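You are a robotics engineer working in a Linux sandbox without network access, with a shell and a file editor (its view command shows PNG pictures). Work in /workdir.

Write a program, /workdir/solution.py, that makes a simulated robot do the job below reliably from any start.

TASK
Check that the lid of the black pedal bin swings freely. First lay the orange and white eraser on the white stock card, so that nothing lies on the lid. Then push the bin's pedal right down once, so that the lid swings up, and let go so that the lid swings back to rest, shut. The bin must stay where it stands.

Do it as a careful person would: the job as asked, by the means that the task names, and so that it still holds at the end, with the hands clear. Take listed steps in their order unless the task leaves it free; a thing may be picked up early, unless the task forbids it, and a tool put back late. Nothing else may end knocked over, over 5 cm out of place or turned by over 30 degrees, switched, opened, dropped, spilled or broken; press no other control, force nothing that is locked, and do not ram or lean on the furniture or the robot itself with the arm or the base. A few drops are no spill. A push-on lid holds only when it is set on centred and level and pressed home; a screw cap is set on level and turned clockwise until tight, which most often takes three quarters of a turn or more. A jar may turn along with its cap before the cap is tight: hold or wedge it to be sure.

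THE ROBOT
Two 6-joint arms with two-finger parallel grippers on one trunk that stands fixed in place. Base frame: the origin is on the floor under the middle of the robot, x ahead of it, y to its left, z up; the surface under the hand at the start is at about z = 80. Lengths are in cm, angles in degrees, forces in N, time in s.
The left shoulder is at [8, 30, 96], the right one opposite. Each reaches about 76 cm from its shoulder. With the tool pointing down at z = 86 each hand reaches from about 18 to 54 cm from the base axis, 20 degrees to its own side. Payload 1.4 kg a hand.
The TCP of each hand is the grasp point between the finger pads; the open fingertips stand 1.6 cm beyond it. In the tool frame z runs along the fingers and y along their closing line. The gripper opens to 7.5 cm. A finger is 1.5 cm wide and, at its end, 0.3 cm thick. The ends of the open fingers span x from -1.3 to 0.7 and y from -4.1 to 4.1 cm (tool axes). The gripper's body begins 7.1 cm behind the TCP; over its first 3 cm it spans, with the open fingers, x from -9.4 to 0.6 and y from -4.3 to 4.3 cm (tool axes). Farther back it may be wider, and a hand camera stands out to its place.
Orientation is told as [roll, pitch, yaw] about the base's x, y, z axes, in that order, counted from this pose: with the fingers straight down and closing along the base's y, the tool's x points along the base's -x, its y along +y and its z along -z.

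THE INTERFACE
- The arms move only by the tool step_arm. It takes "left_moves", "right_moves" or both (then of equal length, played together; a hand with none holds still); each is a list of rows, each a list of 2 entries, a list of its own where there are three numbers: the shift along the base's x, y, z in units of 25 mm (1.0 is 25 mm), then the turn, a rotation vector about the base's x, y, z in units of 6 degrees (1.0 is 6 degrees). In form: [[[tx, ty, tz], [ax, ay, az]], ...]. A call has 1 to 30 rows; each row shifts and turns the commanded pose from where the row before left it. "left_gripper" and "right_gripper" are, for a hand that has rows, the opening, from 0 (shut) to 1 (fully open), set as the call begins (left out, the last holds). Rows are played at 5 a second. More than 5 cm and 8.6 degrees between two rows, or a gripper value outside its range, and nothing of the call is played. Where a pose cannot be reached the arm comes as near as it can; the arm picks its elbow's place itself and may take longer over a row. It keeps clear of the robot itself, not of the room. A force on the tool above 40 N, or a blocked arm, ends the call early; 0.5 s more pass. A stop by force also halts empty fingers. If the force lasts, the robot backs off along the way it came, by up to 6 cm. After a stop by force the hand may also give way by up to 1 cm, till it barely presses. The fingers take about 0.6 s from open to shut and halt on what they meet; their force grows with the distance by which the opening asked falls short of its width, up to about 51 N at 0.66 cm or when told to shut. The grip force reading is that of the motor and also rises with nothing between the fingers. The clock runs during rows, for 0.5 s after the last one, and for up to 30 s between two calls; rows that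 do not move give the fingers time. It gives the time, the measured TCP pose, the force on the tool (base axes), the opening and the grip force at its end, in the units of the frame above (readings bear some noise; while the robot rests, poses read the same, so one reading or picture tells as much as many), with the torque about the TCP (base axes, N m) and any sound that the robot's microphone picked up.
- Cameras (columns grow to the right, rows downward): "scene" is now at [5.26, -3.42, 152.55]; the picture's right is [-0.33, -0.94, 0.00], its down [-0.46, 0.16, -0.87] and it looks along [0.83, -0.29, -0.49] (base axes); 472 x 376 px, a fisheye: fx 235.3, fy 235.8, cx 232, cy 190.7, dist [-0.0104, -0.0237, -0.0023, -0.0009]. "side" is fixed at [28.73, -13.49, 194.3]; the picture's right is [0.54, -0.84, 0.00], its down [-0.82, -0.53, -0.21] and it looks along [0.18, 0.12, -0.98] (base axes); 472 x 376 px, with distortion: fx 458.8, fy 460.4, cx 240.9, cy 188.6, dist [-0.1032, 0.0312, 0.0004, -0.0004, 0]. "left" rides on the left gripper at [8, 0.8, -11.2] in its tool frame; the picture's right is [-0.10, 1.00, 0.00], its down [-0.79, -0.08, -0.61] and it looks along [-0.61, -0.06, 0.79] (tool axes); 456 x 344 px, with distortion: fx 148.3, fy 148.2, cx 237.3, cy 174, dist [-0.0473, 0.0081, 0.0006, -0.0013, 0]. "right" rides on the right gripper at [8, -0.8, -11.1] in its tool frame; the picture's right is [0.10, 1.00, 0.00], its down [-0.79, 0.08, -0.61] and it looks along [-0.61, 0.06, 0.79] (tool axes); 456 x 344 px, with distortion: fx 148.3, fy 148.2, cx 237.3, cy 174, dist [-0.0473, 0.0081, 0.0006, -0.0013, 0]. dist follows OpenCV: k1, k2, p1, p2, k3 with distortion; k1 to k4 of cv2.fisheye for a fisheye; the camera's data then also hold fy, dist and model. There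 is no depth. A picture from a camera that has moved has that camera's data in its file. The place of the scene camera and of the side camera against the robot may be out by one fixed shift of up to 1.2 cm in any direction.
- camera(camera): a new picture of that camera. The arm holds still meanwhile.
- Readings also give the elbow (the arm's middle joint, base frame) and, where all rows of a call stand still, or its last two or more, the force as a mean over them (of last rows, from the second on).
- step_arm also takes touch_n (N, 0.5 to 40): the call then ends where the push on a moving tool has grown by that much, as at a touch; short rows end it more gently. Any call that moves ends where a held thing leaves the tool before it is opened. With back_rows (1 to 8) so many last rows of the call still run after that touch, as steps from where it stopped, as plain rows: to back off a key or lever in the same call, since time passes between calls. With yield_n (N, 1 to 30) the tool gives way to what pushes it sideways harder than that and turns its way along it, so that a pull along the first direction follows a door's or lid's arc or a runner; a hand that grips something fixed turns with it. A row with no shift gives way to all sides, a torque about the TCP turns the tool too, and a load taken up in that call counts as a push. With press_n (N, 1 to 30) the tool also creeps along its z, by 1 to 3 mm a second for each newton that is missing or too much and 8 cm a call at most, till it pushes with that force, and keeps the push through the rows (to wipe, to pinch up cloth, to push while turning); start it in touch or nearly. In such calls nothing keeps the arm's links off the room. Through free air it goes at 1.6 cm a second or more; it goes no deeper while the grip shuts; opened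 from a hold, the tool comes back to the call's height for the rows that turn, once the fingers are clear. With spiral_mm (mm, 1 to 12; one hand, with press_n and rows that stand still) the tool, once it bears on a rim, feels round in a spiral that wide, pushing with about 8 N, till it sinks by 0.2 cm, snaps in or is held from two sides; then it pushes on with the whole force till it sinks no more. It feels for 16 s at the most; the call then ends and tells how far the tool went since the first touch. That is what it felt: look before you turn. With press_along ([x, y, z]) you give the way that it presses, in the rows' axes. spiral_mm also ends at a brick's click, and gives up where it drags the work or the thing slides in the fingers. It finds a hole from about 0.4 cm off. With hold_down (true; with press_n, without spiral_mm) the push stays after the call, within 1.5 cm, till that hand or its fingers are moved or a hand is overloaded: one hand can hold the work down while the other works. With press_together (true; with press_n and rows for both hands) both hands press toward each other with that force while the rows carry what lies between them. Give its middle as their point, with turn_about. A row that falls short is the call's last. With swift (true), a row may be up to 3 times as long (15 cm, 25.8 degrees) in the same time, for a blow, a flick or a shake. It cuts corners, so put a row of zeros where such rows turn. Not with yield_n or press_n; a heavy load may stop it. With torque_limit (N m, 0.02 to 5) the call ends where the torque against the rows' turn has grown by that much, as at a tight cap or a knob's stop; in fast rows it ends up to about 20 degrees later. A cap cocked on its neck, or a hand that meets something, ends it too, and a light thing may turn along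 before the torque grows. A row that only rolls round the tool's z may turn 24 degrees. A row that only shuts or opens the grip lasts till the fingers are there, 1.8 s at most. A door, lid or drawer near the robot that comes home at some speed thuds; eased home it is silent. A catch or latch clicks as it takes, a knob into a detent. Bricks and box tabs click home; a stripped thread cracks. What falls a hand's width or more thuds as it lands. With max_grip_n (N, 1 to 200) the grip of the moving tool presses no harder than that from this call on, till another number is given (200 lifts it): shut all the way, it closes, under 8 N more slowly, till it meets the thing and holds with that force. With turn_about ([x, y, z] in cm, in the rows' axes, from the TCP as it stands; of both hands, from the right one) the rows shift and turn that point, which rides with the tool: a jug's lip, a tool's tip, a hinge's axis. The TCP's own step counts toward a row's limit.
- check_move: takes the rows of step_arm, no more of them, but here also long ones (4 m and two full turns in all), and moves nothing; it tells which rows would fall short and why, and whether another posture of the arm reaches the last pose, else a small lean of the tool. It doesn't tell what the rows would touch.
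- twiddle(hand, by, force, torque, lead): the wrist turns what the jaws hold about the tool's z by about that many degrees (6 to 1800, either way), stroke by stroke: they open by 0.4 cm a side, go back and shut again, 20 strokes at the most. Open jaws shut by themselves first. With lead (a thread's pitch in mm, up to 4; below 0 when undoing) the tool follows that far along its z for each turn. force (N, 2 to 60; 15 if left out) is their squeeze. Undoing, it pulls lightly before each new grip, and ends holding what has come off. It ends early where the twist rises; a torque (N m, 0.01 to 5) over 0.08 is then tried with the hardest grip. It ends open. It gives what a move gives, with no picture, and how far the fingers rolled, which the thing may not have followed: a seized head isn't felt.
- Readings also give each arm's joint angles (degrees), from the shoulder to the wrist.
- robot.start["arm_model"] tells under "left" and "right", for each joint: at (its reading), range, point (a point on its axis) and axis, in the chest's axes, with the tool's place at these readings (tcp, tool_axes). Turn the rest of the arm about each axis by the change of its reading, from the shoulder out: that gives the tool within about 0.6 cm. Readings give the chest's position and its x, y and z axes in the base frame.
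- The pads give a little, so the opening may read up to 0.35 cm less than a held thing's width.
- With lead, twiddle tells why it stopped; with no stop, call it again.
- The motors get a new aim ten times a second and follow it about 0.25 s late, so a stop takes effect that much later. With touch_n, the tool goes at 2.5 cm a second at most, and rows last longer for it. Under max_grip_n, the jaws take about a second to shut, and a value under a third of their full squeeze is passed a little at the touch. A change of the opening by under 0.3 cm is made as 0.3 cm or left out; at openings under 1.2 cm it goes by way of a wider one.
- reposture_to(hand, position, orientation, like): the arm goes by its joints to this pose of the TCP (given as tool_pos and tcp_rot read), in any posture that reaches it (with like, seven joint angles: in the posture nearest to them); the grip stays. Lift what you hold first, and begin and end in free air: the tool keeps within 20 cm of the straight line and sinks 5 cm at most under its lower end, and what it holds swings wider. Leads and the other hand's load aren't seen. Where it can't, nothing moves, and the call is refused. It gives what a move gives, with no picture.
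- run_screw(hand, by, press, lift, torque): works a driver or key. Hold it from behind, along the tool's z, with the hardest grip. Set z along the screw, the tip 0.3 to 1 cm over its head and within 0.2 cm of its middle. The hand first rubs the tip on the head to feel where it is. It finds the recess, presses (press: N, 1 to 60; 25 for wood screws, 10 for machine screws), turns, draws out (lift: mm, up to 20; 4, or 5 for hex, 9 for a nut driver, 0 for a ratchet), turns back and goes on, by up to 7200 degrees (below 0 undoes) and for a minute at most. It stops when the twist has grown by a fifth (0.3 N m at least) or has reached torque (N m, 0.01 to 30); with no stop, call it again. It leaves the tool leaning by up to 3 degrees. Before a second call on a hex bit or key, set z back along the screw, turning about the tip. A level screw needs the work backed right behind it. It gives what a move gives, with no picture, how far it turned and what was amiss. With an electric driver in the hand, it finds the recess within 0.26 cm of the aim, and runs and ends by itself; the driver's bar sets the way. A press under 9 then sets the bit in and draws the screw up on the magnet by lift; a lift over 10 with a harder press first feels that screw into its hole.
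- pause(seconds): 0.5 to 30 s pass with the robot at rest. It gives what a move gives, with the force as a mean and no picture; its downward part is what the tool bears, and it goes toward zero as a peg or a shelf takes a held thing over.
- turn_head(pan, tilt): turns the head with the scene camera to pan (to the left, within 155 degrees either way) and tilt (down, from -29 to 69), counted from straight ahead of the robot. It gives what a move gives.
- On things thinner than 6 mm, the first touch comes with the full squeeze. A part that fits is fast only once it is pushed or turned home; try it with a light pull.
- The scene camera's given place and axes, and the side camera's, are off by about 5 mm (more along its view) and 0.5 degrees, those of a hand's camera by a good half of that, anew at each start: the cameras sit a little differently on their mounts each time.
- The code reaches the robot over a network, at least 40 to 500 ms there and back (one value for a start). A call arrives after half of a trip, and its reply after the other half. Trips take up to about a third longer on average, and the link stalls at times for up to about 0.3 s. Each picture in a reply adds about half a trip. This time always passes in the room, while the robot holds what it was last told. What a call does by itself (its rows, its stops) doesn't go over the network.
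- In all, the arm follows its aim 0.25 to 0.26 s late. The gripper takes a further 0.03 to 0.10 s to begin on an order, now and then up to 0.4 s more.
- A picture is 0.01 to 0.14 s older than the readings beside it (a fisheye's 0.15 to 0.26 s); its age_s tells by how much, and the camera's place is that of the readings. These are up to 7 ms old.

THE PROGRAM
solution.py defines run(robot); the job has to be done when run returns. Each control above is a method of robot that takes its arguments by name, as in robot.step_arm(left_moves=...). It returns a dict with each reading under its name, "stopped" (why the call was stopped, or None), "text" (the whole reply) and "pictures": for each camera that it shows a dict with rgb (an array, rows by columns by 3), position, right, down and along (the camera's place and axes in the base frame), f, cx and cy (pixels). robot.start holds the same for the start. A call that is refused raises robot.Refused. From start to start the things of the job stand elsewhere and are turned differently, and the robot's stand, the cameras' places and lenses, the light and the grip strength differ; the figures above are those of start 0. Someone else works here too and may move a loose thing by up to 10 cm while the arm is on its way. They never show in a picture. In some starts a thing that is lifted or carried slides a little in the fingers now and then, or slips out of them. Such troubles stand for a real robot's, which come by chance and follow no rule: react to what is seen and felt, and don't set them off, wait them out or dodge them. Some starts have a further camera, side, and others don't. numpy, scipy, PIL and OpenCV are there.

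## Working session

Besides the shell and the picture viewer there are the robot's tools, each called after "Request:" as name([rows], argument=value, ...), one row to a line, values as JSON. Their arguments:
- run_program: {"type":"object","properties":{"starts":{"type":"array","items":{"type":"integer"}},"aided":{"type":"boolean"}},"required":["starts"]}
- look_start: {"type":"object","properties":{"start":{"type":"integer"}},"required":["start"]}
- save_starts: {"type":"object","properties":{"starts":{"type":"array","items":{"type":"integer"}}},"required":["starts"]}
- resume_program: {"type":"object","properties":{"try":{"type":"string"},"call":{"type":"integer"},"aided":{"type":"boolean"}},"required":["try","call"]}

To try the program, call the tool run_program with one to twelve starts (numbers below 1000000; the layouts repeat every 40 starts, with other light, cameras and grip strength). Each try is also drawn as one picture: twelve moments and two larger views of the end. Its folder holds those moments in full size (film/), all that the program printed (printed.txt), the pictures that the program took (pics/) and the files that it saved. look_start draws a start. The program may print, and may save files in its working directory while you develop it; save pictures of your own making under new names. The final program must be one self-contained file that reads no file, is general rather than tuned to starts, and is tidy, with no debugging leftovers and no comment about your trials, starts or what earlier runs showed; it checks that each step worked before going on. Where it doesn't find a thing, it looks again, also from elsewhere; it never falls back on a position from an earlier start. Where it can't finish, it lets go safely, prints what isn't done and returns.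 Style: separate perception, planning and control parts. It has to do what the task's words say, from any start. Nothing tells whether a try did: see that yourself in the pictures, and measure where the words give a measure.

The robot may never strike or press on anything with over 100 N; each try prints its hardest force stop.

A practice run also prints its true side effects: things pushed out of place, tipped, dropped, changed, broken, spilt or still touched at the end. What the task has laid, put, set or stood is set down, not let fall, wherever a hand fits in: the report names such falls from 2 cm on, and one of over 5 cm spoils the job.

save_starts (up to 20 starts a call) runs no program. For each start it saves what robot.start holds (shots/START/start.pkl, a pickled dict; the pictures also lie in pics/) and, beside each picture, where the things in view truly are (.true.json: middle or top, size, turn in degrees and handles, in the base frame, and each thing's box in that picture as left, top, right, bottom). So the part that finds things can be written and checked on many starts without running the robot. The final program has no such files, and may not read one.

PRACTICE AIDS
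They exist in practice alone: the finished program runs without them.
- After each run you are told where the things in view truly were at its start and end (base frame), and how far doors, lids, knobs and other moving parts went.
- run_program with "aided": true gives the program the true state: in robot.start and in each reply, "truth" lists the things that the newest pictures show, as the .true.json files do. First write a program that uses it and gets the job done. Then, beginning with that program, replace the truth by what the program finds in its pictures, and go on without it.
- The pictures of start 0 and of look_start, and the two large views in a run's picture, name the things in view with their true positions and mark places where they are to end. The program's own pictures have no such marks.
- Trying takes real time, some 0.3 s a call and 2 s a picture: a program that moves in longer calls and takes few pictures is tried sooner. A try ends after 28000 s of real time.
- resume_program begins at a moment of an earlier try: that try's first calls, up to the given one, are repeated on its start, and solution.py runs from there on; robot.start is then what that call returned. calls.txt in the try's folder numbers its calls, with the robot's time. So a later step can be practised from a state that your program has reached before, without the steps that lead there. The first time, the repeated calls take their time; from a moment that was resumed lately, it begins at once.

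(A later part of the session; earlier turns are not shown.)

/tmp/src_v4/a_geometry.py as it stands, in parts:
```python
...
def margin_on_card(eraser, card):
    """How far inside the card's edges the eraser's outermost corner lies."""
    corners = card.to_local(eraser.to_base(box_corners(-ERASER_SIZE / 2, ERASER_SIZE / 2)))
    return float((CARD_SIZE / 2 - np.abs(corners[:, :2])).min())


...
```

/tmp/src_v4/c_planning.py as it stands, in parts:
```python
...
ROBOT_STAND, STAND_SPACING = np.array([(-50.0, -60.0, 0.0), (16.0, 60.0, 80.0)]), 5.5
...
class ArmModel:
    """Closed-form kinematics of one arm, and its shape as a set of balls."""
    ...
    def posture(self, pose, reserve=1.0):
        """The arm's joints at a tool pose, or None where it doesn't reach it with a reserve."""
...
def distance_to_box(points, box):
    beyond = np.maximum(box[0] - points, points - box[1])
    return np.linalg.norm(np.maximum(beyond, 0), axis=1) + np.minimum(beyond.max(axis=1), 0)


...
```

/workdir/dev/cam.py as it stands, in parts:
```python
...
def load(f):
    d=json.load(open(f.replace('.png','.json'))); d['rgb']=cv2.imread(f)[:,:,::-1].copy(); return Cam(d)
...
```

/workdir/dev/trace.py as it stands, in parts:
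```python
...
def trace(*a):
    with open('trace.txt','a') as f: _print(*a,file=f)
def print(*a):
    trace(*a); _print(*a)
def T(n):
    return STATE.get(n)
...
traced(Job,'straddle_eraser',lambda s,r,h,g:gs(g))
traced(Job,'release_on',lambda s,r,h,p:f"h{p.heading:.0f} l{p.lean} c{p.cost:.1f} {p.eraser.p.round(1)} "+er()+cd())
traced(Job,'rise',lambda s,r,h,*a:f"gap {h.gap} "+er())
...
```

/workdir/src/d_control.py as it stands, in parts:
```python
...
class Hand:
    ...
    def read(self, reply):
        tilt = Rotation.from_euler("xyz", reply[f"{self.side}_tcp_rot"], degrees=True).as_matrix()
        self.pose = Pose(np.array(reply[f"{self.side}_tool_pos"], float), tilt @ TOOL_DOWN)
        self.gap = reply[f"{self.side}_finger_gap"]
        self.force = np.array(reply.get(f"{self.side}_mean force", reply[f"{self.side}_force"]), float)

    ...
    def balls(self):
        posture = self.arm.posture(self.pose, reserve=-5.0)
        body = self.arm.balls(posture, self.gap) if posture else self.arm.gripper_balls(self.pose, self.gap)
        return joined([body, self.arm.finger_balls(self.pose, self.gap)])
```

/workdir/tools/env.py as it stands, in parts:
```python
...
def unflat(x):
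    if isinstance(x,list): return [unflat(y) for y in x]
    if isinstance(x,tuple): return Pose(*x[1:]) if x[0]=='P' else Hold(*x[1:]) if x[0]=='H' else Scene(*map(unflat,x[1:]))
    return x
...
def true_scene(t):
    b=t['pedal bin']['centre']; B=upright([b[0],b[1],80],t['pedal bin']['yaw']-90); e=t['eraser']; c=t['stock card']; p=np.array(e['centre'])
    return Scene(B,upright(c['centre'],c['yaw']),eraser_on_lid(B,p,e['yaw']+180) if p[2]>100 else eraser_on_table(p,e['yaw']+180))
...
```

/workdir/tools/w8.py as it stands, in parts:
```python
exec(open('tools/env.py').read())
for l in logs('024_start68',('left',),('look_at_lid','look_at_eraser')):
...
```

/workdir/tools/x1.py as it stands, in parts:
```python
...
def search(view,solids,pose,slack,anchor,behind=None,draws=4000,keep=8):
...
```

Request:
run_program(starts=[68,81,82,84,85,86,88,90,91,95,96,108], aided=true)

```text
start 68: the program ran to its end; ended at 200 s after 125 calls; force stops 0; side effects: none; picture: runs/025_start68/film.png
truly, at the start (base frame, cm): eraser middle [56.9, -7.1, 119.3], turned 173.0 degrees; stock card middle [42.8, 14.9, 80.0], turned 77.0 degrees; pedal middle [41.5, -10.0, 83.9], turned to -0.0 degrees (shut 0.0, open 6.0); sponge middle [63.0, 33.0, 81.6]; rubber stamp middle [63.0, -38.0, 83.9], turned -90.0 degrees; pedal bin middle [55.0, -10.0, 97.2], turned -90.0 degrees; spray bottle middle [62.5, 48.0, 93.5], turned -70.0 degrees; ink pad middle [72.0, -29.0, 80.8], turned -90.0 degrees; spray bottle trigger middle [61.2, 51.4, 102.5], turned to -0.0 degrees (shut 0.0, open 20.0); pedal bin lid middle [54.9, -10.0, 116.3], turned to -0.0 degrees (shut 0.0, open 94.0); microfibre cloth middle [81.2, 37.7, 81.9], its own corners [[85.3,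 48.1, 80.3], [90.8, 35.3, 80.3], [73.9, 30.5, 80.3], [81.5, 43.3, 84.5]], 32% lying open; price card middle [80.3, 15.0, 84.4], turned -90.0 degrees; label roll middle [83.0, -29.0, 83.1], turned -90.0 degrees; print key middle [71.2, -61.6, 85.2], slid to -0.0 (shut 0.0, open 0.3)
truly, at the end (base frame, cm): eraser middle [45.0, 14.6, 80.7], turned 166.0 degrees; stock card middle [44.3, 15.2, 80.0], turned 78.0 degrees; pedal middle [41.5, -10.0, 83.9], turned to -0.0 degrees (shut 0.0, open 6.0); spray bottle trigger middle [61.2, 51.4, 102.5], turned to -0.0 degrees (shut 0.0, open 20.0); spray bottle middle [62.5, 48.0, 93.5], turned -70.0 degrees; rubber stamp middle [63.0, -38.0, 83.9], turned -90.0 degrees; sponge middle [63.0, 33.0, 81.6]; pedal bin middle [55.0, -10.0, 97.2], turned -90.0 degrees; pedal bin lid middle [54.9, -10.0, 116.3], turned to -0.0 degrees (shut 0.0, open 94.0); ink pad middle [72.0, -29.0, 80.8], turned -90.0 degrees
truly, parts that move: pedal turns from 0 (shut) to 6 (open) degrees: -0 at the start, -0 to 6.5 on the way, -0 at the end; spray bottle trigger turns from 0 (shut) to 20 (open) degrees: -0 at the start, -0 to -0 on the way, -0 at the end; pedal bin lid turns from 0 (shut) to 94 (open) degrees: -0 at the start, -0 to 47.9 on the way, -0 at the end; print key slides from 0 (shut) to 3 (open) mm: -0 at the start, -0 to -0 on the way, -0 at the end
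Done: the eraser lies on the card, and the lid swung up and fell shut again.

start 81: the program ran to its end; ended at 156 s after 92 calls; force stops 0; side effects: none; picture: runs/025_start81/film.png
truly, at the start (base frame, cm): eraser middle [55.2, -12.3, 119.4], turned 71.0 degrees; stock card middle [36.8, 18.3, 80.0], turned -140.0 degrees; pedal middle [41.5, -10.0, 83.9], turned to -0.0 degrees (shut 0.0, open 6.0); sponge middle [63.0, 33.0, 81.6]; pedal bin middle [55.0, -10.0, 97.2], turned -90.0 degrees; rubber stamp middle [63.0, -38.0, 83.9], turned -90.0 degrees; spray bottle middle [62.5, 48.0, 93.5], turned -70.0 degrees; ink pad middle [72.0, -29.0, 80.8], turned -90.0 degrees; pedal bin lid middle [54.9, -10.0, 116.3], turned to -0.0 degrees (shut 0.0, open 94.0); microfibre cloth middle [81.2, 37.7, 81.9], its own corners [[85.3, 48.1, 80.3], [90.8, 35.3, 80.3], [73.9, 30.5, 80.3], [81.5, 43.3, 84.5]], 32% lying open; price card middle [80.3, 15.0, 84.4], turned -90.0 degrees; label roll middle [83.0, -29.0, 83.1], turned -90.0 degrees
truly, at the end (base frame, cm): eraser middle [36.6, 18.1, 80.7], turned 59.0 degrees; stock card middle [36.7, 18.4, 80.0], turned -140.0 degrees; pedal middle [41.5, -10.0, 83.9], turned to -0.0 degrees (shut 0.0, open 6.0); spray bottle middle [62.5, 48.0, 93.5], turned -70.0 degrees; rubber stamp middle [63.0, -38.0, 83.9], turned -90.0 degrees; sponge middle [63.0, 33.0, 81.6]; pedal bin middle [55.0, -10.0, 97.2], turned -90.0 degrees; pedal bin lid middle [54.9, -10.0, 116.3], turned to -0.0 degrees (shut 0.0, open 94.0); ink pad middle [72.0, -29.0, 80.8], turned -90.0 degrees
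truly, parts that move: pedal turns from 0 (shut) to 6 (open) degrees: -0 at the start, -0 to 6.5 on the way, -0 at the end; pedal bin lid turns from 0 (shut) to 94 (open) degrees: -0 at the start, -0 to 33.2 on the way, -0 at the end
Done: the eraser lies on the card, and the lid swung up and fell shut again.

start 82: the program ran to its end; ended at 157 s after 90 calls; force stops 0; side effects: none; picture: runs/025_start82/film.png
truly, at the start (base frame, cm): eraser middle [51.7, -17.8, 119.4], turned 1.0 degrees; stock card middle [32.7, 2.3, 80.0], turned -180.0 degrees; pedal middle [36.5, -15.0, 83.9], turned to -0.0 degrees (shut 0.0, open 6.0); sponge middle [58.0, 28.0, 81.6]; spray bottle middle [57.5, 43.0, 93.5], turned -70.0 degrees; pedal bin middle [50.0, -15.0, 97.2], turned -90.0 degrees; rubber stamp middle [58.0, -43.0, 83.9], turned -90.0 degrees; ink pad middle [67.0, -34.0, 80.8], turned -90.0 degrees; pedal bin lid middle [49.9, -15.0, 116.3], turned to -0.0 degrees (shut 0.0, open 94.0); microfibre cloth middle [76.2, 32.7, 81.9], its own corners [[80.3, 43.1, 80.3], [85.8, 30.3, 80.3], [68.9, 25.5, 80.3], [76.5, 38.3, 84.5]], 32% lying open; price card middle [75.3, 10.0, 84.4], turned -90.0 degrees
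truly, at the end (base frame, cm): eraser middle [32.8, 1.8, 80.7], turned 17.0 degrees; stock card middle [33.0, 2.0, 80.0], turned 180.0 degrees; pedal middle [36.5, -15.0, 83.9], turned to -0.0 degrees (shut 0.0, open 6.0); spray bottle middle [57.5, 43.0, 93.5], turned -70.0 degrees; rubber stamp middle [58.0, -43.0, 83.9], turned -90.0 degrees; pedal bin middle [50.0, -15.0, 97.2], turned -90.0 degrees; sponge middle [58.0, 28.0, 81.6]; pedal bin lid middle [49.9, -15.0, 116.3], turned to -0.0 degrees (shut 0.0, open 94.0); ink pad middle [67.0, -34.0, 80.8], turned -90.0 degrees
truly, parts that move: pedal turns from 0 (shut) to 6 (open) degrees: -0 at the start, -0 to 6.5 on the way, -0 at the end; pedal bin lid turns from 0 (shut) to 94 (open) degrees: -0 at the start, -0 to 68.2 on the way, -0 at the end; spray bottle trigger turns from 0 (shut) to 20 (open) degrees: -0 at the start, -0 to -0 on the way, -0 at the end
Done: the eraser lies on the card, and the lid swung up and fell shut again.

start 84: the program ran to its end; ended at 225 s after 129 calls; force stops 0; side effects: none; picture: runs/025_start84/film.png
truly, at the start (base frame, cm): eraser middle [54.7, -12.1, 119.4], turned -77.0 degrees; stock card middle [57.4, 18.9, 80.0], turned -9.0 degrees; pedal middle [41.5, -10.0, 83.9], turned to -0.0 degrees (shut 0.0, open 6.0); sponge middle [63.0, 33.0, 81.6]; pedal bin middle [55.0, -10.0, 97.2], turned -90.0 degrees; rubber stamp middle [63.0, -38.0, 83.9], turned -90.0 degrees; spray bottle middle [62.5, 48.0, 93.5], turned -70.0 degrees; ink pad middle [72.0, -29.0, 80.8], turned -90.0 degrees; pedal bin lid middle [54.9, -10.0, 116.3], turned to -0.0 degrees (shut 0.0, open 94.0); microfibre cloth middle [81.2, 37.7, 81.9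], its own corners [[85.3, 48.1, 80.3], [90.8, 35.3, 80.3], [73.9, 30.5, 80.3], [81.5, 43.3, 84.5]], 32% lying open; price card middle [80.3, 15.0, 84.4], turned -90.0 degrees; label roll middle [83.0, -29.0, 83.1], turned -90.0 degrees; print key middle [71.2, -61.6, 85.2], slid to -0.0 (shut 0.0, open 0.3)
truly, at the end (base frame, cm): eraser middle [58.4, 19.4, 80.7], turned 170.0 degrees; stock card middle [57.7, 19.4, 80.0], turned -8.0 degrees; pedal middle [41.5, -10.0, 83.9], turned to -0.0 degrees (shut 0.0, open 6.0); spray bottle middle [62.5, 48.0, 93.5], turned -70.0 degrees; rubber stamp middle [63.0, -38.0, 83.9], turned -90.0 degrees; sponge middle [63.0, 33.0, 81.6]; pedal bin middle [55.0, -10.0, 97.2], turned -90.0 degrees; pedal bin lid middle [54.9, -10.0, 116.3], turned to -0.0 degrees (shut 0.0, open 94.0); ink pad middle [72.0, -29.0, 80.8], turned -90.0 degrees
truly, parts that move: pedal turns from 0 (shut) to 6 (open) degrees: -0 at the start, -0 to 6.5 on the way, -0 at the end; pedal bin lid turns from 0 (shut) to 94 (open) degrees: -0 at the start, -0 to 42.3 on the way, -0 at the end; print key slides from 0 (shut) to 3 (open) mm: -0 at the start, -0 to -0 on the way, -0 at the end; spray bottle trigger turns from 0 (shut) to 20 (open) degrees: -0 at the start, -0 to -0 on the way, -0 at the end
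Done: the eraser lies on the card, and the lid swung up and fell shut again.

start 85: the program ran to its end; ended at 172 s after 94 calls; force stops 0; side effects: none; picture: runs/025_start85/film.png
truly, at the start (base frame, cm): eraser middle [54.7, -7.4, 119.4], turned 127.0 degrees; stock card middle [53.2, 17.5, 80.0], turned 36.0 degrees; pedal middle [41.5, -10.0, 83.9], turned to -0.0 degrees (shut 0.0, open 6.0); sponge middle [63.0, 33.0, 81.6]; pedal bin middle [55.0, -10.0, 97.2], turned -90.0 degrees; rubber stamp middle [63.0, -38.0, 83.9], turned -90.0 degrees; spray bottle middle [62.5, 48.0, 93.5], turned -70.0 degrees; ink pad middle [72.0, -29.0, 80.8], turned -90.0 degrees; spray bottle trigger middle [61.2, 51.4, 102.5], turned to -0.0 degrees (shut 0.0, open 20.0); pedal bin lid middle [54.9, -10.0, 116.3], turned to -0.0 degrees (shut 0.0, open 94.0); microfibre cloth middle [81.2, 37.7, 81.9], its own corners [[85.3, 48.1, 80.3], [90.8, 35.3, 80.3], [73.9, 30.5, 80.3], [81.5, 43.3, 84.5]], 32% lying open; label roll middle [83.0, -29.0, 83.1], turned -90.0 degrees; price card middle [80.3, 15.0, 84.4], turned -90.0 degrees; print key middle [71.2, -61.6, 85.2], slid to -0.0 (shut 0.0, open 0.3)
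truly, at the end (base frame, cm): eraser middle [52.7, 17.9, 80.7], turned -175.0 degrees; stock card middle [53.2, 18.0, 80.0], turned 36.0 degrees; pedal middle [41.5, -10.0, 83.9], turned to -0.0 degrees (shut 0.0, open 6.0); spray bottle trigger middle [61.2, 51.4, 102.5], turned to -0.0 degrees (shut 0.0, open 20.0); spray bottle middle [62.5, 48.0, 93.5], turned -70.0 degrees; rubber stamp middle [63.0, -38.0, 83.9], turned -90.0 degrees; sponge middle [63.0, 33.0, 81.6]; pedal bin middle [55.0, -10.0, 97.2], turned -90.0 degrees; pedal bin lid middle [54.9, -10.0, 116.3], turned to -0.0 degrees (shut 0.0, open 94.0); ink pad middle [72.0, -29.0, 80.8], turned -90.0 degrees
truly, parts that move: pedal turns from 0 (shut) to 6 (open) degrees: -0 at the start, -0 to 6.5 on the way, -0 at the end; spray bottle trigger turns from 0 (shut) to 20 (open) degrees: -0 at the start, -0 to -0 on the way, -0 at the end; pedal bin lid turns from 0 (shut) to 94 (open) degrees: -0 at the start, -0 to 35.3 on the way, -0 at the end; print key slides from 0 (shut) to 3 (open) mm: -0 at the start, -0 to -0 on the way, -0 at the end
Trying again: the eraser isn't where it was.
Done: the eraser lies on the card, and the lid swung up and fell shut again.

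start 86: the program ran to its end; ended at 168 s after 88 calls; force stops 0; side effects: none; picture: runs/025_start86/film.png
truly, at the start (base frame, cm): eraser middle [53.0, -11.5, 119.4], turned 176.0 degrees; stock card middle [36.3, 8.3, 80.0], turned 92.0 degrees; pedal middle [41.5, -10.0, 83.9], turned to -0.0 degrees (shut 0.0, open 6.0); sponge middle [63.0, 33.0, 81.6]; rubber stamp middle [63.0, -38.0, 83.9], turned -90.0 degrees; pedal bin middle [55.0, -10.0, 97.2], turned -90.0 degrees; spray bottle middle [62.5, 48.0, 93.5], turned -70.0 degrees; ink pad middle [72.0, -29.0, 80.8], turned -90.0 degrees; spray bottle trigger middle [61.2, 51.4, 102.5], turned to -0.0 degrees (shut 0.0, open 20.0); pedal bin lid middle [54.9, -10.0, 116.3], turned to -0.0 degrees (shut 0.0, open 94.0); microfibre cloth middle [81.2, 37.7, 81.9], its own corners [[85.3, 48.1, 80.3], [90.8, 35.3, 80.3], [73.9, 30.5, 80.3], [81.5, 43.3, 84.5]], 32% lying open; price card middle [80.3, 15.0, 84.4], turned -90.0 degrees; label roll middle [83.0, -29.0, 83.1], turned -90.0 degrees; print key middle [71.2, -61.6, 85.2], slid to -0.0 (shut 0.0, open 0.3)
truly, at the end (base frame, cm): eraser middle [36.2, 8.7, 80.7], turned -107.0 degrees; stock card middle [36.3, 8.4, 80.0], turned 92.0 degrees; pedal middle [41.5, -10.0, 83.9], turned to -0.0 degrees (shut 0.0, open 6.0); spray bottle trigger middle [61.2, 51.4, 102.5], turned to -0.0 degrees (shut 0.0, open 20.0); spray bottle middle [62.5, 48.0, 93.5], turned -70.0 degrees; rubber stamp middle [63.0, -38.0, 83.9], turned -90.0 degrees; sponge middle [63.0, 33.0, 81.6]; pedal bin middle [55.0, -10.0, 97.2], turned -90.0 degrees; pedal bin lid middle [54.9, -10.0, 116.3], turned to -0.0 degrees (shut 0.0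, open 94.0); ink pad middle [72.0, -29.0, 80.8], turned -90.0 degrees
truly, parts that move: pedal turns from 0 (shut) to 6 (open) degrees: -0 at the start, -0 to 6.5 on the way, -0 at the end; spray bottle trigger turns from 0 (shut) to 20 (open) degrees: -0 at the start, -0 to -0 on the way, -0 at the end; pedal bin lid turns from 0 (shut) to 94 (open) degrees: -0 at the start, -0 to 37.4 on the way, -0 at the end; print key slides from 0 (shut) to 3 (open) mm: -0 at the start, -0 to -0 on the way, -0 at the end
Done: the eraser lies on the card, and the lid swung up and fell shut again.

start 88: the program ran to its end; ended at 202 s after 129 calls; force stops 0; side effects: none; picture: runs/025_start88/film.png
truly, at the start (base frame, cm): eraser middle [59.8, -9.3, 119.5], turned -159.0 degrees; stock card middle [60.2, 10.7, 80.0], turned 124.0 degrees; pedal middle [46.5, -10.0, 83.9], turned to -0.0 degrees (shut 0.0, open 6.0); pedal bin middle [60.0, -10.0, 97.2], turned -90.0 degrees; sponge middle [68.0, 33.0, 81.6]; rubber stamp middle [68.0, -38.0, 83.9], turned -90.0 degrees; spray bottle middle [67.5, 48.0, 93.5], turned -70.0 degrees; ink pad middle [77.0, -29.0, 80.8], turned -90.0 degrees; spray bottle trigger middle [66.2, 51.4, 102.5], turned to -0.0 degrees (shut 0.0, open 20.0); pedal bin lid middle [59.9, -10.0, 116.3], turned to -0.0 degrees (shut 0.0, open 94.0)
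truly, at the end (base frame, cm): eraser middle [61.2, 10.1, 80.7], turned 141.0 degrees; stock card middle [60.3, 10.6, 80.0], turned 124.0 degrees; pedal middle [46.5, -10.0, 83.9], turned to -0.0 degrees (shut 0.0, open 6.0); spray bottle middle [67.5, 48.0, 93.5], turned -70.0 degrees; rubber stamp middle [68.0, -38.0, 83.9], turned -90.0 degrees; sponge middle [68.0, 33.0, 81.6]; pedal bin middle [60.0, -10.0, 97.2], turned -90.0 degrees; pedal bin lid middle [59.9, -10.0, 116.3], turned to -0.0 degrees (shut 0.0, open 94.0)
truly, parts that move: pedal turns from 0 (shut) to 6 (open) degrees: -0 at the start, -0 to 6.5 on the way, -0 at the end; spray bottle trigger turns from 0 (shut) to 20 (open) degrees: -0 at the start, -0 to -0 on the way, -0 at the end; pedal bin lid turns from 0 (shut) to 94 (open) degrees: -0 at the start, -0 to 35.5 on the way, -0 at the end
Done: the eraser lies on the card, and the lid swung up and fell shut again.

start 90: the program ran to its end; ended at 283 s after 158 calls; force stops 0; side effects: none; picture: runs/025_start90/film.png
truly, at the start (base frame, cm): eraser middle [49.9, -11.1, 119.5], turned -36.0 degrees; stock card middle [32.6, 18.5, 80.0], turned -160.0 degrees; pedal middle [36.5, -10.0, 83.9], turned to -0.0 degrees (shut 0.0, open 6.0); sponge middle [58.0, 33.0, 81.6]; rubber stamp middle [58.0, -38.0, 83.9], turned -90.0 degrees; pedal bin middle [50.0, -10.0, 97.2], turned -90.0 degrees; spray bottle middle [57.5, 48.0, 93.5], turned -70.0 degrees; ink pad middle [67.0, -29.0, 80.8], turned -90.0 degrees; spray bottle trigger middle [56.2, 51.4, 102.5], turned to -0.0 degrees (shut 0.0, open 20.0); pedal bin lid middle [49.9, -10.0, 116.3], turned to -0.0 degrees (shut 0.0, open 94.0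); microfibre cloth middle [76.2, 37.7, 81.9], its own corners [[80.3, 48.1, 80.3], [85.8, 35.3, 80.3], [68.9, 30.5, 80.3], [76.5, 43.3, 84.5]], 32% lying open; label roll middle [78.0, -29.0, 83.1], turned -90.0 degrees; price card middle [75.3, 15.0, 84.4], turned -90.0 degrees; print key middle [66.2, -61.6, 85.2], slid to -0.0 (shut 0.0, open 0.3); label station lid middle [76.0, -53.5, 88.5], turned to -0.0 degrees (shut 0.0, open 105.0); price card middle [80.3, 15.0, 84.4], turned -90.0 degrees
truly, at the end (base frame, cm): eraser middle [34.1, 18.5, 80.7], turned -3.0 degrees; stock card middle [33.8, 18.9, 80.0], turned -160.0 degrees; pedal middle [36.5, -10.0, 83.9], turned to -0.0 degrees (shut 0.0, open 6.0); spray bottle trigger middle [56.2, 51.4, 102.5], turned to -0.0 degrees (shut 0.0, open 20.0); spray bottle middle [57.5, 48.0, 93.5], turned -70.0 degrees; rubber stamp middle [58.0, -38.0, 83.9], turned -90.0 degrees; sponge middle [58.0, 33.0, 81.6]; pedal bin middle [50.0, -10.0, 97.2], turned -90.0 degrees; pedal bin lid middle [49.9, -10.0, 116.3], turned to -0.0 degrees (shut 0.0, open 94.0); ink pad middle [67.0, -29.0, 80.8], turned -90.0 degrees; print key middle [66.2, -61.6, 85.2], slid to -0.0 (shut 0.0, open 0.3)
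truly, parts that move: pedal turns from 0 (shut) to 6 (open) degrees: -0 at the start, -0 to 6.5 on the way, -0 at the end; spray bottle trigger turns from 0 (shut) to 20 (open) degrees: -0 at the start, -0 to -0 on the way, -0 at the end; pedal bin lid turns from 0 (shut) to 94 (open) degrees: -0 at the start, -0 to 46.8 on the way, -0 at the end; print key slides from 0 (shut) to 3 (open) mm: -0 at the start, -0 to -0 on the way, -0 at the end; label station lid turns from 0 (shut) to 105 (open) degrees: -0 at the start, -0 to -0 on the way, -0 at the end; clear key slides from 0 (shut) to 3 (open) mm: -0 at the start, -0 to -0 on the way, -0 at the end
Trying again: the left arm stopped: out of reach.
Trying again: the left arm stopped: out of reach.
Done: the eraser lies on the card, and the lid swung up and fell shut again.

start 91: the program ran to its end; ended at 161 s after 87 calls; force stops 0; side effects: none; picture: runs/025_start91/film.png
truly, at the start (base frame, cm): eraser middle [52.8, -11.2, 119.4], turned -113.0 degrees; stock card middle [53.0, 15.1, 80.0], turned -13.0 degrees; pedal middle [36.5, -10.0, 83.9], turned to -0.0 degrees (shut 0.0, open 6.0); sponge middle [58.0, 33.0, 81.6]; rubber stamp middle [58.0, -38.0, 83.9], turned -90.0 degrees; pedal bin middle [50.0, -10.0, 97.2], turned -90.0 degrees; spray bottle middle [57.5, 48.0, 93.5], turned -70.0 degrees; ink pad middle [67.0, -29.0, 80.8], turned -90.0 degrees; spray bottle trigger middle [56.2, 51.4, 102.5], turned to -0.0 degrees (shut 0.0, open 20.0); pedal bin lid middle [49.9, -10.0, 116.3], turned to -0.0 degrees (shut 0.0, open 94.0); microfibre cloth middle [76.2, 37.7, 81.9], its own corners [[80.3, 48.1, 80.3], [85.8, 35.3, 80.3], [68.9, 30.5, 80.3], [76.5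, 43.3, 84.5]], 32% lying open; label roll middle [78.0, -29.0, 83.1], turned -90.0 degrees; price card middle [75.3, 15.0, 84.4], turned -90.0 degrees; print key middle [66.2, -61.6, 85.2], slid to -0.0 (shut 0.0, open 0.3); label station lid middle [76.0, -53.5, 88.5], turned to -0.0 degrees (shut 0.0, open 105.0); price card middle [80.3, 15.0, 84.4], turned -90.0 degrees
truly, at the end (base frame, cm): eraser middle [52.2, 14.0, 80.7], turned -157.0 degrees; stock card middle [53.2, 14.8, 80.0], turned -13.0 degrees; pedal middle [36.5, -10.0, 83.9], turned to -0.0 degrees (shut 0.0, open 6.0); spray bottle trigger middle [56.2, 51.4, 102.5], turned to -0.0 degrees (shut 0.0, open 20.0); spray bottle middle [57.5, 48.0, 93.5], turned -70.0 degrees; rubber stamp middle [58.0, -38.0, 83.9], turned -90.0 degrees; sponge middle [58.0, 33.0, 81.6]; pedal bin middle [50.0, -10.0, 97.2], turned -90.0 degrees; pedal bin lid middle [49.9, -10.0, 116.3], turned to -0.0 degrees (shut 0.0, open 94.0); ink pad middle [67.0, -29.0, 80.8], turned -90.0 degrees; print key middle [66.2, -61.6, 85.2], slid to -0.0 (shut 0.0, open 0.3)
truly, parts that move: pedal turns from 0 (shut) to 6 (open) degrees: -0 at the start, -0 to 6.5 on the way, -0 at the end; spray bottle trigger turns from 0 (shut) to 20 (open) degrees: -0 at the start, -0 to -0 on the way, -0 at the end; pedal bin lid turns from 0 (shut) to 94 (open) degrees: -0 at the start, -0 to 34.6 on the way, -0 at the end; print key slides from 0 (shut) to 3 (open) mm: -0 at the start, -0 to -0 on the way, -0 at the end; label station lid turns from 0 (shut) to 105 (open) degrees: -0 at the start, -0 to -0 on the way, -0 at the end; clear key slides from 0 (shut) to 3 (open) mm: -0 at the start, -0 to -0 on the way, -0 at the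 end
Done: the eraser lies on the card, and the lid swung up and fell shut again.

start 95: the program ran to its end; ended at 145 s after 83 calls; force stops 0; side effects: none; picture: runs/025_start95/film.png
truly, at the start (base frame, cm): eraser middle [54.5, -12.6, 119.4], turned 118.0 degrees; stock card middle [47.6, 23.5, 80.0], turned -89.0 degrees; pedal middle [41.5, -10.0, 83.9], turned to -0.0 degrees (shut 0.0, open 6.0); sponge middle [63.0, 33.0, 81.6]; pedal bin middle [55.0, -10.0, 97.2], turned -90.0 degrees; rubber stamp middle [63.0, -38.0, 83.9], turned -90.0 degrees; spray bottle middle [62.5, 48.0, 93.5], turned -70.0 degrees; ink pad middle [72.0, -29.0, 80.8], turned -90.0 degrees; spray bottle trigger middle [61.2, 51.4, 102.5], turned to -0.0 degrees (shut 0.0, open 20.0); pedal bin lid middle [54.9, -10.0, 116.3], turned to -0.0 degrees (shut 0.0, open 94.0); microfibre cloth middle [81.2, 37.7, 81.9], its own corners [[85.3, 48.1, 80.3], [90.8, 35.3, 80.3], [73.9, 30.5, 80.3], [81.5, 43.3, 84.5]], 32% lying open; price card middle [80.3, 15.0, 84.4], turned -90.0 degrees; print key middle [71.2, -61.6, 85.2], slid to -0.0 (shut 0.0, open 0.3)
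truly, at the end (base frame, cm): eraser middle [47.6, 21.2, 80.7], turned 131.0 degrees; stock card middle [47.6, 23.5, 80.0], turned -89.0 degrees; pedal middle [41.5, -10.0, 83.9], turned to -0.0 degrees (shut 0.0, open 6.0); spray bottle trigger middle [61.2, 51.4, 102.5], turned to -0.0 degrees (shut 0.0, open 20.0); spray bottle middle [62.5, 48.0, 93.5], turned -70.0 degrees; rubber stamp middle [63.0, -38.0, 83.9], turned -90.0 degrees; sponge middle [63.0, 33.0, 81.6]; pedal bin middle [55.0, -10.0, 97.2], turned -90.0 degrees; pedal bin lid middle [54.9, -10.0, 116.3], turned to -0.0 degrees (shut 0.0, open 94.0); ink pad middle [72.0, -29.0, 80.8], turned -90.0 degrees
truly, parts that move: pedal turns from 0 (shut) to 6 (open) degrees: -0 at the start, -0 to 6.5 on the way, -0 at the end; spray bottle trigger turns from 0 (shut) to 20 (open) degrees: -0 at the start, -0 to -0 on the way, -0 at the end; pedal bin lid turns from 0 (shut) to 94 (open) degrees: -0 at the start, -0 to 47.9 on the way, -0 at the end; print key slides from 0 (shut) to 3 (open) mm: -0 at the start, -0 to -0 on the way, -0 at the end
Done: the eraser lies on the card, and the lid swung up and fell shut again.

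start 96: the program ran to its end; ended at 183 s after 90 calls; force stops 0; side effects: none; picture: runs/025_start96/film.png
truly, at the start (base frame, cm): eraser middle [61.1, -11.6, 119.4], turned -88.0 degrees; stock card middle [57.2, 15.8, 80.0], turned 47.0 degrees; pedal middle [46.5, -10.0, 83.9], turned to -0.0 degrees (shut 0.0, open 6.0); pedal bin middle [60.0, -10.0, 97.2], turned -90.0 degrees; sponge middle [68.0, 33.0, 81.6]; rubber stamp middle [68.0, -38.0, 83.9], turned -90.0 degrees; spray bottle middle [67.5, 48.0, 93.5], turned -70.0 degrees; ink pad middle [77.0, -29.0, 80.8], turned -90.0 degrees; spray bottle trigger middle [66.2, 51.4, 102.5], turned to -0.0 degrees (shut 0.0, open 20.0); pedal bin lid middle [59.9, -10.0, 116.3], turned to -0.0 degrees (shut 0.0, open 94.0)
truly, at the end (base frame, cm): eraser middle [56.4, 14.7, 80.7], turned -137.0 degrees; stock card middle [57.2, 15.8, 80.0], turned 47.0 degrees; pedal middle [46.5, -10.0, 83.9], turned to -0.0 degrees (shut 0.0, open 6.0); spray bottle trigger middle [66.2, 51.4, 102.5], turned to -0.0 degrees (shut 0.0, open 20.0); spray bottle middle [67.5, 48.0, 93.5], turned -70.0 degrees; rubber stamp middle [68.0, -38.0, 83.9], turned -90.0 degrees; sponge middle [68.0, 33.0, 81.6]; pedal bin middle [60.0, -10.0, 97.2], turned -90.0 degrees; pedal bin lid middle [59.9, -10.0, 116.3], turned to -0.0 degrees (shut 0.0, open 94.0)
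truly, parts that move: pedal turns from 0 (shut) to 6 (open) degrees: -0 at the start, -0 to 6.5 on the way, -0 at the end; spray bottle trigger turns from 0 (shut) to 20 (open) degrees: -0 at the start, -0 to -0 on the way, -0 at the end; pedal bin lid turns from 0 (shut) to 94 (open) degrees: -0 at the start, -0 to 23.3 on the way, -0 at the end
Done: the eraser lies on the card, and the lid swung up and fell shut again.

start 108: the program ran to its end; ended at 144 s after 88 calls; force stops 0; side effects: none; picture: runs/025_start108/film.png
truly, at the start (base frame, cm): eraser middle [56.9, -7.1, 119.3], turned 173.0 degrees; stock card middle [42.8, 14.9, 80.0], turned 77.0 degrees; pedal middle [41.5, -10.0, 83.9], turned to -0.0 degrees (shut 0.0, open 6.0); sponge middle [63.0, 33.0, 81.6]; pedal bin middle [55.0, -10.0, 97.2], turned -90.0 degrees; rubber stamp middle [63.0, -38.0, 83.9], turned -90.0 degrees; spray bottle middle [62.5, 48.0, 93.5], turned -70.0 degrees; ink pad middle [72.0, -29.0, 80.8], turned -90.0 degrees; spray bottle trigger middle [61.2, 51.4, 102.5], turned to -0.0 degrees (shut 0.0, open 20.0); pedal bin lid middle [54.9, -10.0, 116.3], turned to -0.0 degrees (shut 0.0, open 94.0); microfibre cloth middle [81.2, 37.7, 81.9], its own corners [[85.3, 48.1, 80.3], [90.8, 35.3, 80.3], [73.9, 30.5, 80.3], [81.5, 43.3, 84.5]], 32% lying open; price card middle [80.3, 15.0, 84.4], turned -90.0 degrees; label roll middle [83.0, -29.0, 83.1], turned -90.0 degrees; print key middle [71.2, -61.6, 85.2], slid to -0.0 (shut 0.0, open 0.3)
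truly, at the end (base frame, cm): eraser middle [43.6, 14.2, 80.7], turned 165.0 degrees; stock card middle [42.8, 14.9, 80.0], turned 77.0 degrees; pedal middle [41.5, -10.0, 83.9], turned to -0.0 degrees (shut 0.0, open 6.0); spray bottle trigger middle [61.2, 51.4, 102.5], turned to -0.0 degrees (shut 0.0, open 20.0); spray bottle middle [62.5, 48.0, 93.5], turned -70.0 degrees; rubber stamp middle [63.0, -38.0, 83.9], turned -90.0 degrees; sponge middle [63.0, 33.0, 81.6]; pedal bin middle [55.0, -10.0, 97.2], turned -90.0 degrees; pedal bin lid middle [54.9, -10.0, 116.3], turned to -0.0 degrees (shut 0.0, open 94.0); ink pad middle [72.0, -29.0, 80.8], turned -90.0 degrees
truly, parts that move: pedal turns from 0 (shut) to 6 (open) degrees: -0 at the start, -0 to 6.5 on the way, -0 at the end; spray bottle trigger turns from 0 (shut) to 20 (open) degrees: -0 at the start, -0 to -0 on the way, -0 at the end; pedal bin lid turns from 0 (shut) to 94 (open) degrees: -0 at the start, -0 to 35.4 on the way, -0 at the end; print key slides from 0 (shut) to 3 (open) mm: -0 at the start, -0 to -0 on the way, -0 at the end
Done: the eraser lies on the card, and the lid swung up and fell shut again.
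```

```bash
cd /workdir; grep -vE "orange_from|look_at_pedal|lid_angle|!!.*(click|thud)|grip \(0.0, 25|Done|mounts" runs/025_start90/trace.txt | sed 's/  */ /g; s/\[ /[/g; s/bin turn \[[^]]*\] //; s/bin \[[^]]*\] y[-0-9]* //' | cut -c1-330 | head -44; cat > tools/m1.py <<'E'
exec(open('tools/env.py').read())
out=[]
for f in sorted(glob.glob(f'runs/{sys.argv[1]}/log.pkl')):
    l=pickle.load(open(f,'rb'))[-1]; T=true_scene(l['truth']); n=open(f.replace('log.pkl','trace.txt')).read().count('release_on')
    out.append(f"{f.split('/')[1][9:]}:{margin_on_card(T.eraser,T.card):.1f}/{n}")
print(*out)
E
python3 tools/m1.py '02[345]_*'
```

```text
 9.3 survey card [32.8 17.8 80. ] y20 er [50.2 -11.6 119.5] y144 E[49.9, -11.1, 119.5] y-36.0 t4 C[32.6, 18.5] y-160.0
 9.3 choose_grasp left c1.2 h-36 l80 a1.3 W [49.2 -9.9 119.8] skew 0
 20.0 look_at_lid er [51.2 -11.2 118.2] y144 E[49.9, -11.1, 119.5] y-36.0 t4
 26.9 look_at_eraser er [50.9 -10.9 118.7] y144 E[49.9, -11.1, 119.5] y-36.0 t4
 30.2 look_at_eraser er [50.7 -10.5 118.7] y144 E[49.9, -11.1, 119.5] y-36.0 t4
 45.8 land 0.26 free -0.6 [49.52 -8.66 119.28] lag[0.1 -0.1 -0.2] F[-2. 1. -2.] gap 7.51 E[49.9, -11.1, 119.5] y-36.0 t4
 45.8 straddle_eraser left c1.3 h-36 l83 a1.3 W [49.6 -8.7 119. ]
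 52.8 grip (0.0, 9) gap 2.15 E[50.8, -10.8, 119.5] y-38.0 t4
 58.9 rise gap 2.15 E[47.9, -8.5, 125.5] y-38.0 t5
 65.5 look_at_card card [32.6 19.3 79.7] y21 tilt 51 a1.8 E[34.3, 17.7, 90.3] y3.0 t51 C[32.6, 18.5] y-160.0
 75.9 grip (0.0, 2) gap 2.17 E[33.6, 19.1, 83.9] y5.0 t52
 !! 84.7 None None ["left hand out of reach, approached as far as the arm can: row 1 (row 1: the arm would meet the robot's body; short by 0.4 cm and 0.0 degrees)"]
 87.1 rise gap 2.17 E[32.3, 19.1, 86.4] y8.0 t5
Trying again: the left arm stopped: out of reach.
 89.0 look_at_card card [32.7 19.4 79.7] y21 tilt 7 a1.4 E[33.8, 19.5, 90.2] y8.0 t5 C[32.7, 18.6] y-160.0
 99.1 grip (0.0, 2) gap 2.17 E[32.9, 19.0, 82.0] y8.0 t4
 !! 106.6 None None ["left hand out of reach, approached as far as the arm can: row 1 (row 1: the arm would meet the robot's body; short by 0.4 cm and 0.0 degrees)"]
 109.0 rise gap 2.17 E[32.6, 19.3, 86.4] y8.0 t4
Trying again: the left arm stopped: out of reach.
 119.4 grip (0.0, 2) gap 2.17 E[47.9, 13.8, 82.2] y-21.0 t3
 132.2 land -0.54 free 0.0 [46.96 14.27 81.05] lag[0.9 -0.2 0.1] F[0. 0. 1.] gap 2.17 E[49.1, 13.3, 81.1] y-21.0 t6
 135.3 grip (0.6093333333333334,) gap 4.58 E[49.2, 13.3, 80.6] y-21.0 t0
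 137.7 rise gap 4.58 E[49.2, 13.3, 80.6] y-21.0 t0
 137.7 release_on h-21 l36 c0.4 [47.5 14.3 80.6] E[49.2, 13.3, 80.6] y-21.0 t0 C[32.9, 18.5] y-160.0
 141.0 survey card [33.1 17.9 80. ] y20 er [49.3 12.8 80.6] y163 E[49.2, 13.3, 80.6] y-21.0 t0 C[32.9, 18.5] y-160.0
 141.0 choose_grasp left c0.0 h-17 l36 a-0.6 W [49.6 12.7 81.6] skew -0
 149.6 look_at_eraser er [49.3 13.4 80. ] y159 E[49.2, 13.3, 80.6] y-21.0 t0
 152.5 look_at_eraser er [49.4 13.5 80.1] y159 E[49.2, 13.3, 80.6] y-21.0 t0
 167.5 land 0.17 free -0.3 [49.89 13.34 81.21] lag[-0.2 0.2 0.2] F[-2. 0. 6.] gap 7.48 E[49.2, 13.3, 80.6] y-21.0 t0
 167.5 straddle_eraser left c0.0 h-21 l36 a-0.6 W [49.7 13.4 81. ]
 174.5 grip (0.0, 9) gap 2.12 E[49.2, 13.4, 80.6] y-21.0 t0
 179.9 rise gap 2.12 E[48.4, 13.7, 85.7] y-21.0 t2
 182.9 look_at_card card [33. 19. 79.6] y21 tilt 2 a-0.6 E[32.1, 17.7, 87.1] y-4.0 t2 C[32.9, 18.5] y-160.0
 193.2 grip (0.0, 2) gap 2.15 E[32.3, 18.7, 81.6] y-2.0 t4
 204.9 land 0.04 free 0.0 [35.19 18.37 81.27] lag[1.4 -0.4 0.2] F[2. -1. 1.] gap 2.15 E[34.3, 18.0, 80.7] y-3.0 t1
 208.0 grip (0.6066666666666667,) gap 4.55 E[34.2, 18.5, 80.7] y-3.0 t0
 210.5 rise gap 4.55 E[34.1, 18.5, 80.7] y-3.0 t0
 210.5 release_on h-2 l30 c0.4 [33. 19. 80.6] E[34.1, 18.5, 80.7] y-3.0 t0 C[33.8, 18.9] y-160.0
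 213.2 survey card [34. 18.2 80. ] y20 er [34.3 18. 80.6] y179 E[34.1, 18.5, 80.7] y-3.0 t0 C[33.8, 18.9] y-160.0
 243.9 land -0.30 free -0.1 [35.78 -9.21 86.24] lag[-0.4 0.1 0.4] F[-1. -0. 3.] gap 0.0 E[34.1, 18.5, 80.7] y-3.0 t0
 264.1 press 2.80 [35.71 -9.33 83.44] lag[-0.5 -0.1 4.6] F[-5. 0. 17.] gap 0.0 pedal 6.5
 281.6 survey card [34. 18.2 80. ] y20 er [34.3 18. 80.6] y180 E[34.1, 18.5, 80.7] y-3.0 t0 C[33.8, 18.9] y-160.0
time 281.6 calls 124
54:0.5/2 57:1.5/2 58:1.0/1 59:1.2/1 60:2.4/1 61:0.4/1 62:0.7/1 63:-0.0/1 64:0.4/1 65:0.5/1 66:1.4/2 67:0.2/2 103:0.1/1 68:-35.2/0 69:1.8/2 80:0.1/1 83:0.4/1 87:1.6/1 89:-0.1/3 92:-0.1/1 93:1.5/1 94:0.5/2 97:1.4/1 99:1.6/1 108:-0.3/1 68:-0.1/2 81:1.6/1 82:1.6/1 84:2.5/2 85:1.0/1 86:1.7/1 88:1.4/2 90:1.1/2 91:0.1/1 95:0.9/1 96:1.8/1
```

```bash
cd /workdir; cat > tools/m2.py <<'E'
import re,glob,sys,numpy as np
rows=[]
num=lambda s:np.array(re.findall(r'-?\d+\.?\d*',s),float)
for f in sorted(glob.glob(f'runs/{sys.argv[1]}/trace.txt')):
    card=None
    for l in open(f):
        if 'look_at_card' in l:
            card=num(re.search(r'card \[([^\]]*)\]',l)[1]); tilt=float(re.search(r'tilt (\S+)',l)[1]); c0=num(re.search(r'C\[([^\]]*)\]',l)[1])
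        if 'grip (0.0, 2)' in l: e0=num(re.search(r'E\[([^\]]*)\]',l)[1])
        if 'survey' in l: card=None
        if 'release_on' in l and card is not None:
            h=np.radians(float(re.search(r' h(\S+)',l)[1])); sp=num(re.search(r'c\S+ \[([^\]]*)\]',l)[1]); E=num(re.search(r'E\[([^\]]*)\]',l)[1]); C=num(re.search(r'C\[([^\]]*)\]',l)[1])
            if np.linalg.norm(sp[:2]-card[:2])>3: continue
            R=np.array([[np.cos(h),np.sin(h)],[-np.sin(h),np.cos(h)]])
            rows.append((f.split('/')[1][9:],tilt,*(R@((E[:2]-C)-(sp-card)[:2])),*(R@(C-c0)),*(R@((e0[:2]-c0)-(sp-card)[:2]))))
X=np.array([r[1:] for r in rows]); np.set_printoptions(precision=2,suppress=True)
for nm,s in (('tilted',X[:,0]>15),('flat',X[:,0]<=15)):
    print(nm,s.sum(),'median',np.median(X[s],0),'mad',1.48*np.median(np.abs(X[s]-np.median(X[s],0)),0))
print([(r[0],round(r[2].item(),1),round(r[3].item(),1)) for r in rows if abs(r[2])>1.2 or abs(r[3])>1.0])
E
python3 tools/m2.py '02[0345]_*'; cat > tools/m3.py <<'E'
exec(open('tools/env.py').read())
st=pickle.load(open('shots/0/start.pkl','rb')); A={k:ArmModel(st,k) for k in('left','right')}
for f in sorted(glob.glob('runs/02[345]_*/moves.pkl')):
    best=None
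    for m in pickle.load(open(f,'rb')):
        P=unflat(m['aim']); po=A[m['side']].posture(P,-5)
        if po is None: continue
        c,r=A[m['side']].balls(po,m['gap']); d=distance_to_box(c,ROBOT_STAND)-r
        if 'start90' in f and d.min()<7 and m['t']<110: print('   ',m['t'],P.p,round(d.min(),1),d.argmin(),c[d.argmin()],m['fn'][-3:])
        if best is None or d.min()<best[0]: best=(round(d.min(),1),d.argmin(),m['t'],m['fn'][-3])
    if best[0]<8: print(f,best)
E
python3 tools/m3.py
```

```text
tilted 32 median [38.    0.32 -0.08  0.04  0.    0.27 -0.15] mad [6.66 0.79 0.39 0.12 0.18 0.81 0.28]
flat 16 median [-1.    0.46  0.09  0.09  0.   -0.08  0.09] mad [10.36  0.68  0.11  0.13  0.29  0.64  0.35]
[('9', 2.0, 0.2), ('57', 4.6, -0.4), ('61', -0.2, 1.2), ('89', 1.9, 0.1), ('93', 1.6, -0.1), ('97', 1.2, -0.2), ('91', -1.2, -0.3)]
runs/023_start59/moves.pkl (np.float64(6.1), np.int64(0), 106.4, 'land')
runs/023_start64/moves.pkl (np.float64(5.4), np.int64(0), 67.9, 'land')
runs/023_start67/moves.pkl (np.float64(6.4), np.int64(0), 83.8, 'land')
runs/024_start99/moves.pkl (np.float64(5.2), np.int64(0), 73.1, 'land')
runs/025_start82/moves.pkl (np.float64(5.1), np.int64(0), 77.8, 'land')
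    78.6 [30.48 18.78 82.01] 6.8 0 [16.9  17.51 88.37] ['set_down', 'release_on', 'move']
    79.9 [30.48 18.78 81.61] 6.4 0 [16.9  17.51 87.97] ['land', 'nudge', 'move']
    81.1 [30.48 18.78 81.21] 6.0 0 [16.9  17.51 87.57] ['land', 'nudge', 'move']
    82.4 [30.48 18.78 80.81] 5.6 0 [16.9  17.51 87.17] ['land', 'nudge', 'move']
    83.6 [30.48 18.78 80.41] 5.2 0 [16.9  17.51 86.77] ['land', 'nudge', 'move']
    84.7 [30.97 18.65 81.42] 6.0 0 [17.29 17.4  87.58] ['land', 'nudge', 'move']
    103.0 [31.28 18.84 82.02] 6.6 0 [17.58 17.49 88.11] ['land', 'nudge', 'move']
    104.3 [31.28 18.84 81.62] 6.2 0 [17.58 17.49 87.71] ['land', 'nudge', 'move']
    105.6 [31.28 18.84 81.22] 5.8 0 [17.58 17.49 87.31] ['land', 'nudge', 'move']
    106.6 [31.22 18.89 81.39] 6.0 0 [17.52 17.54 87.46] ['land', 'nudge', 'move']
runs/025_start90/moves.pkl (np.float64(5.2), np.int64(0), 83.6, 'land')
```

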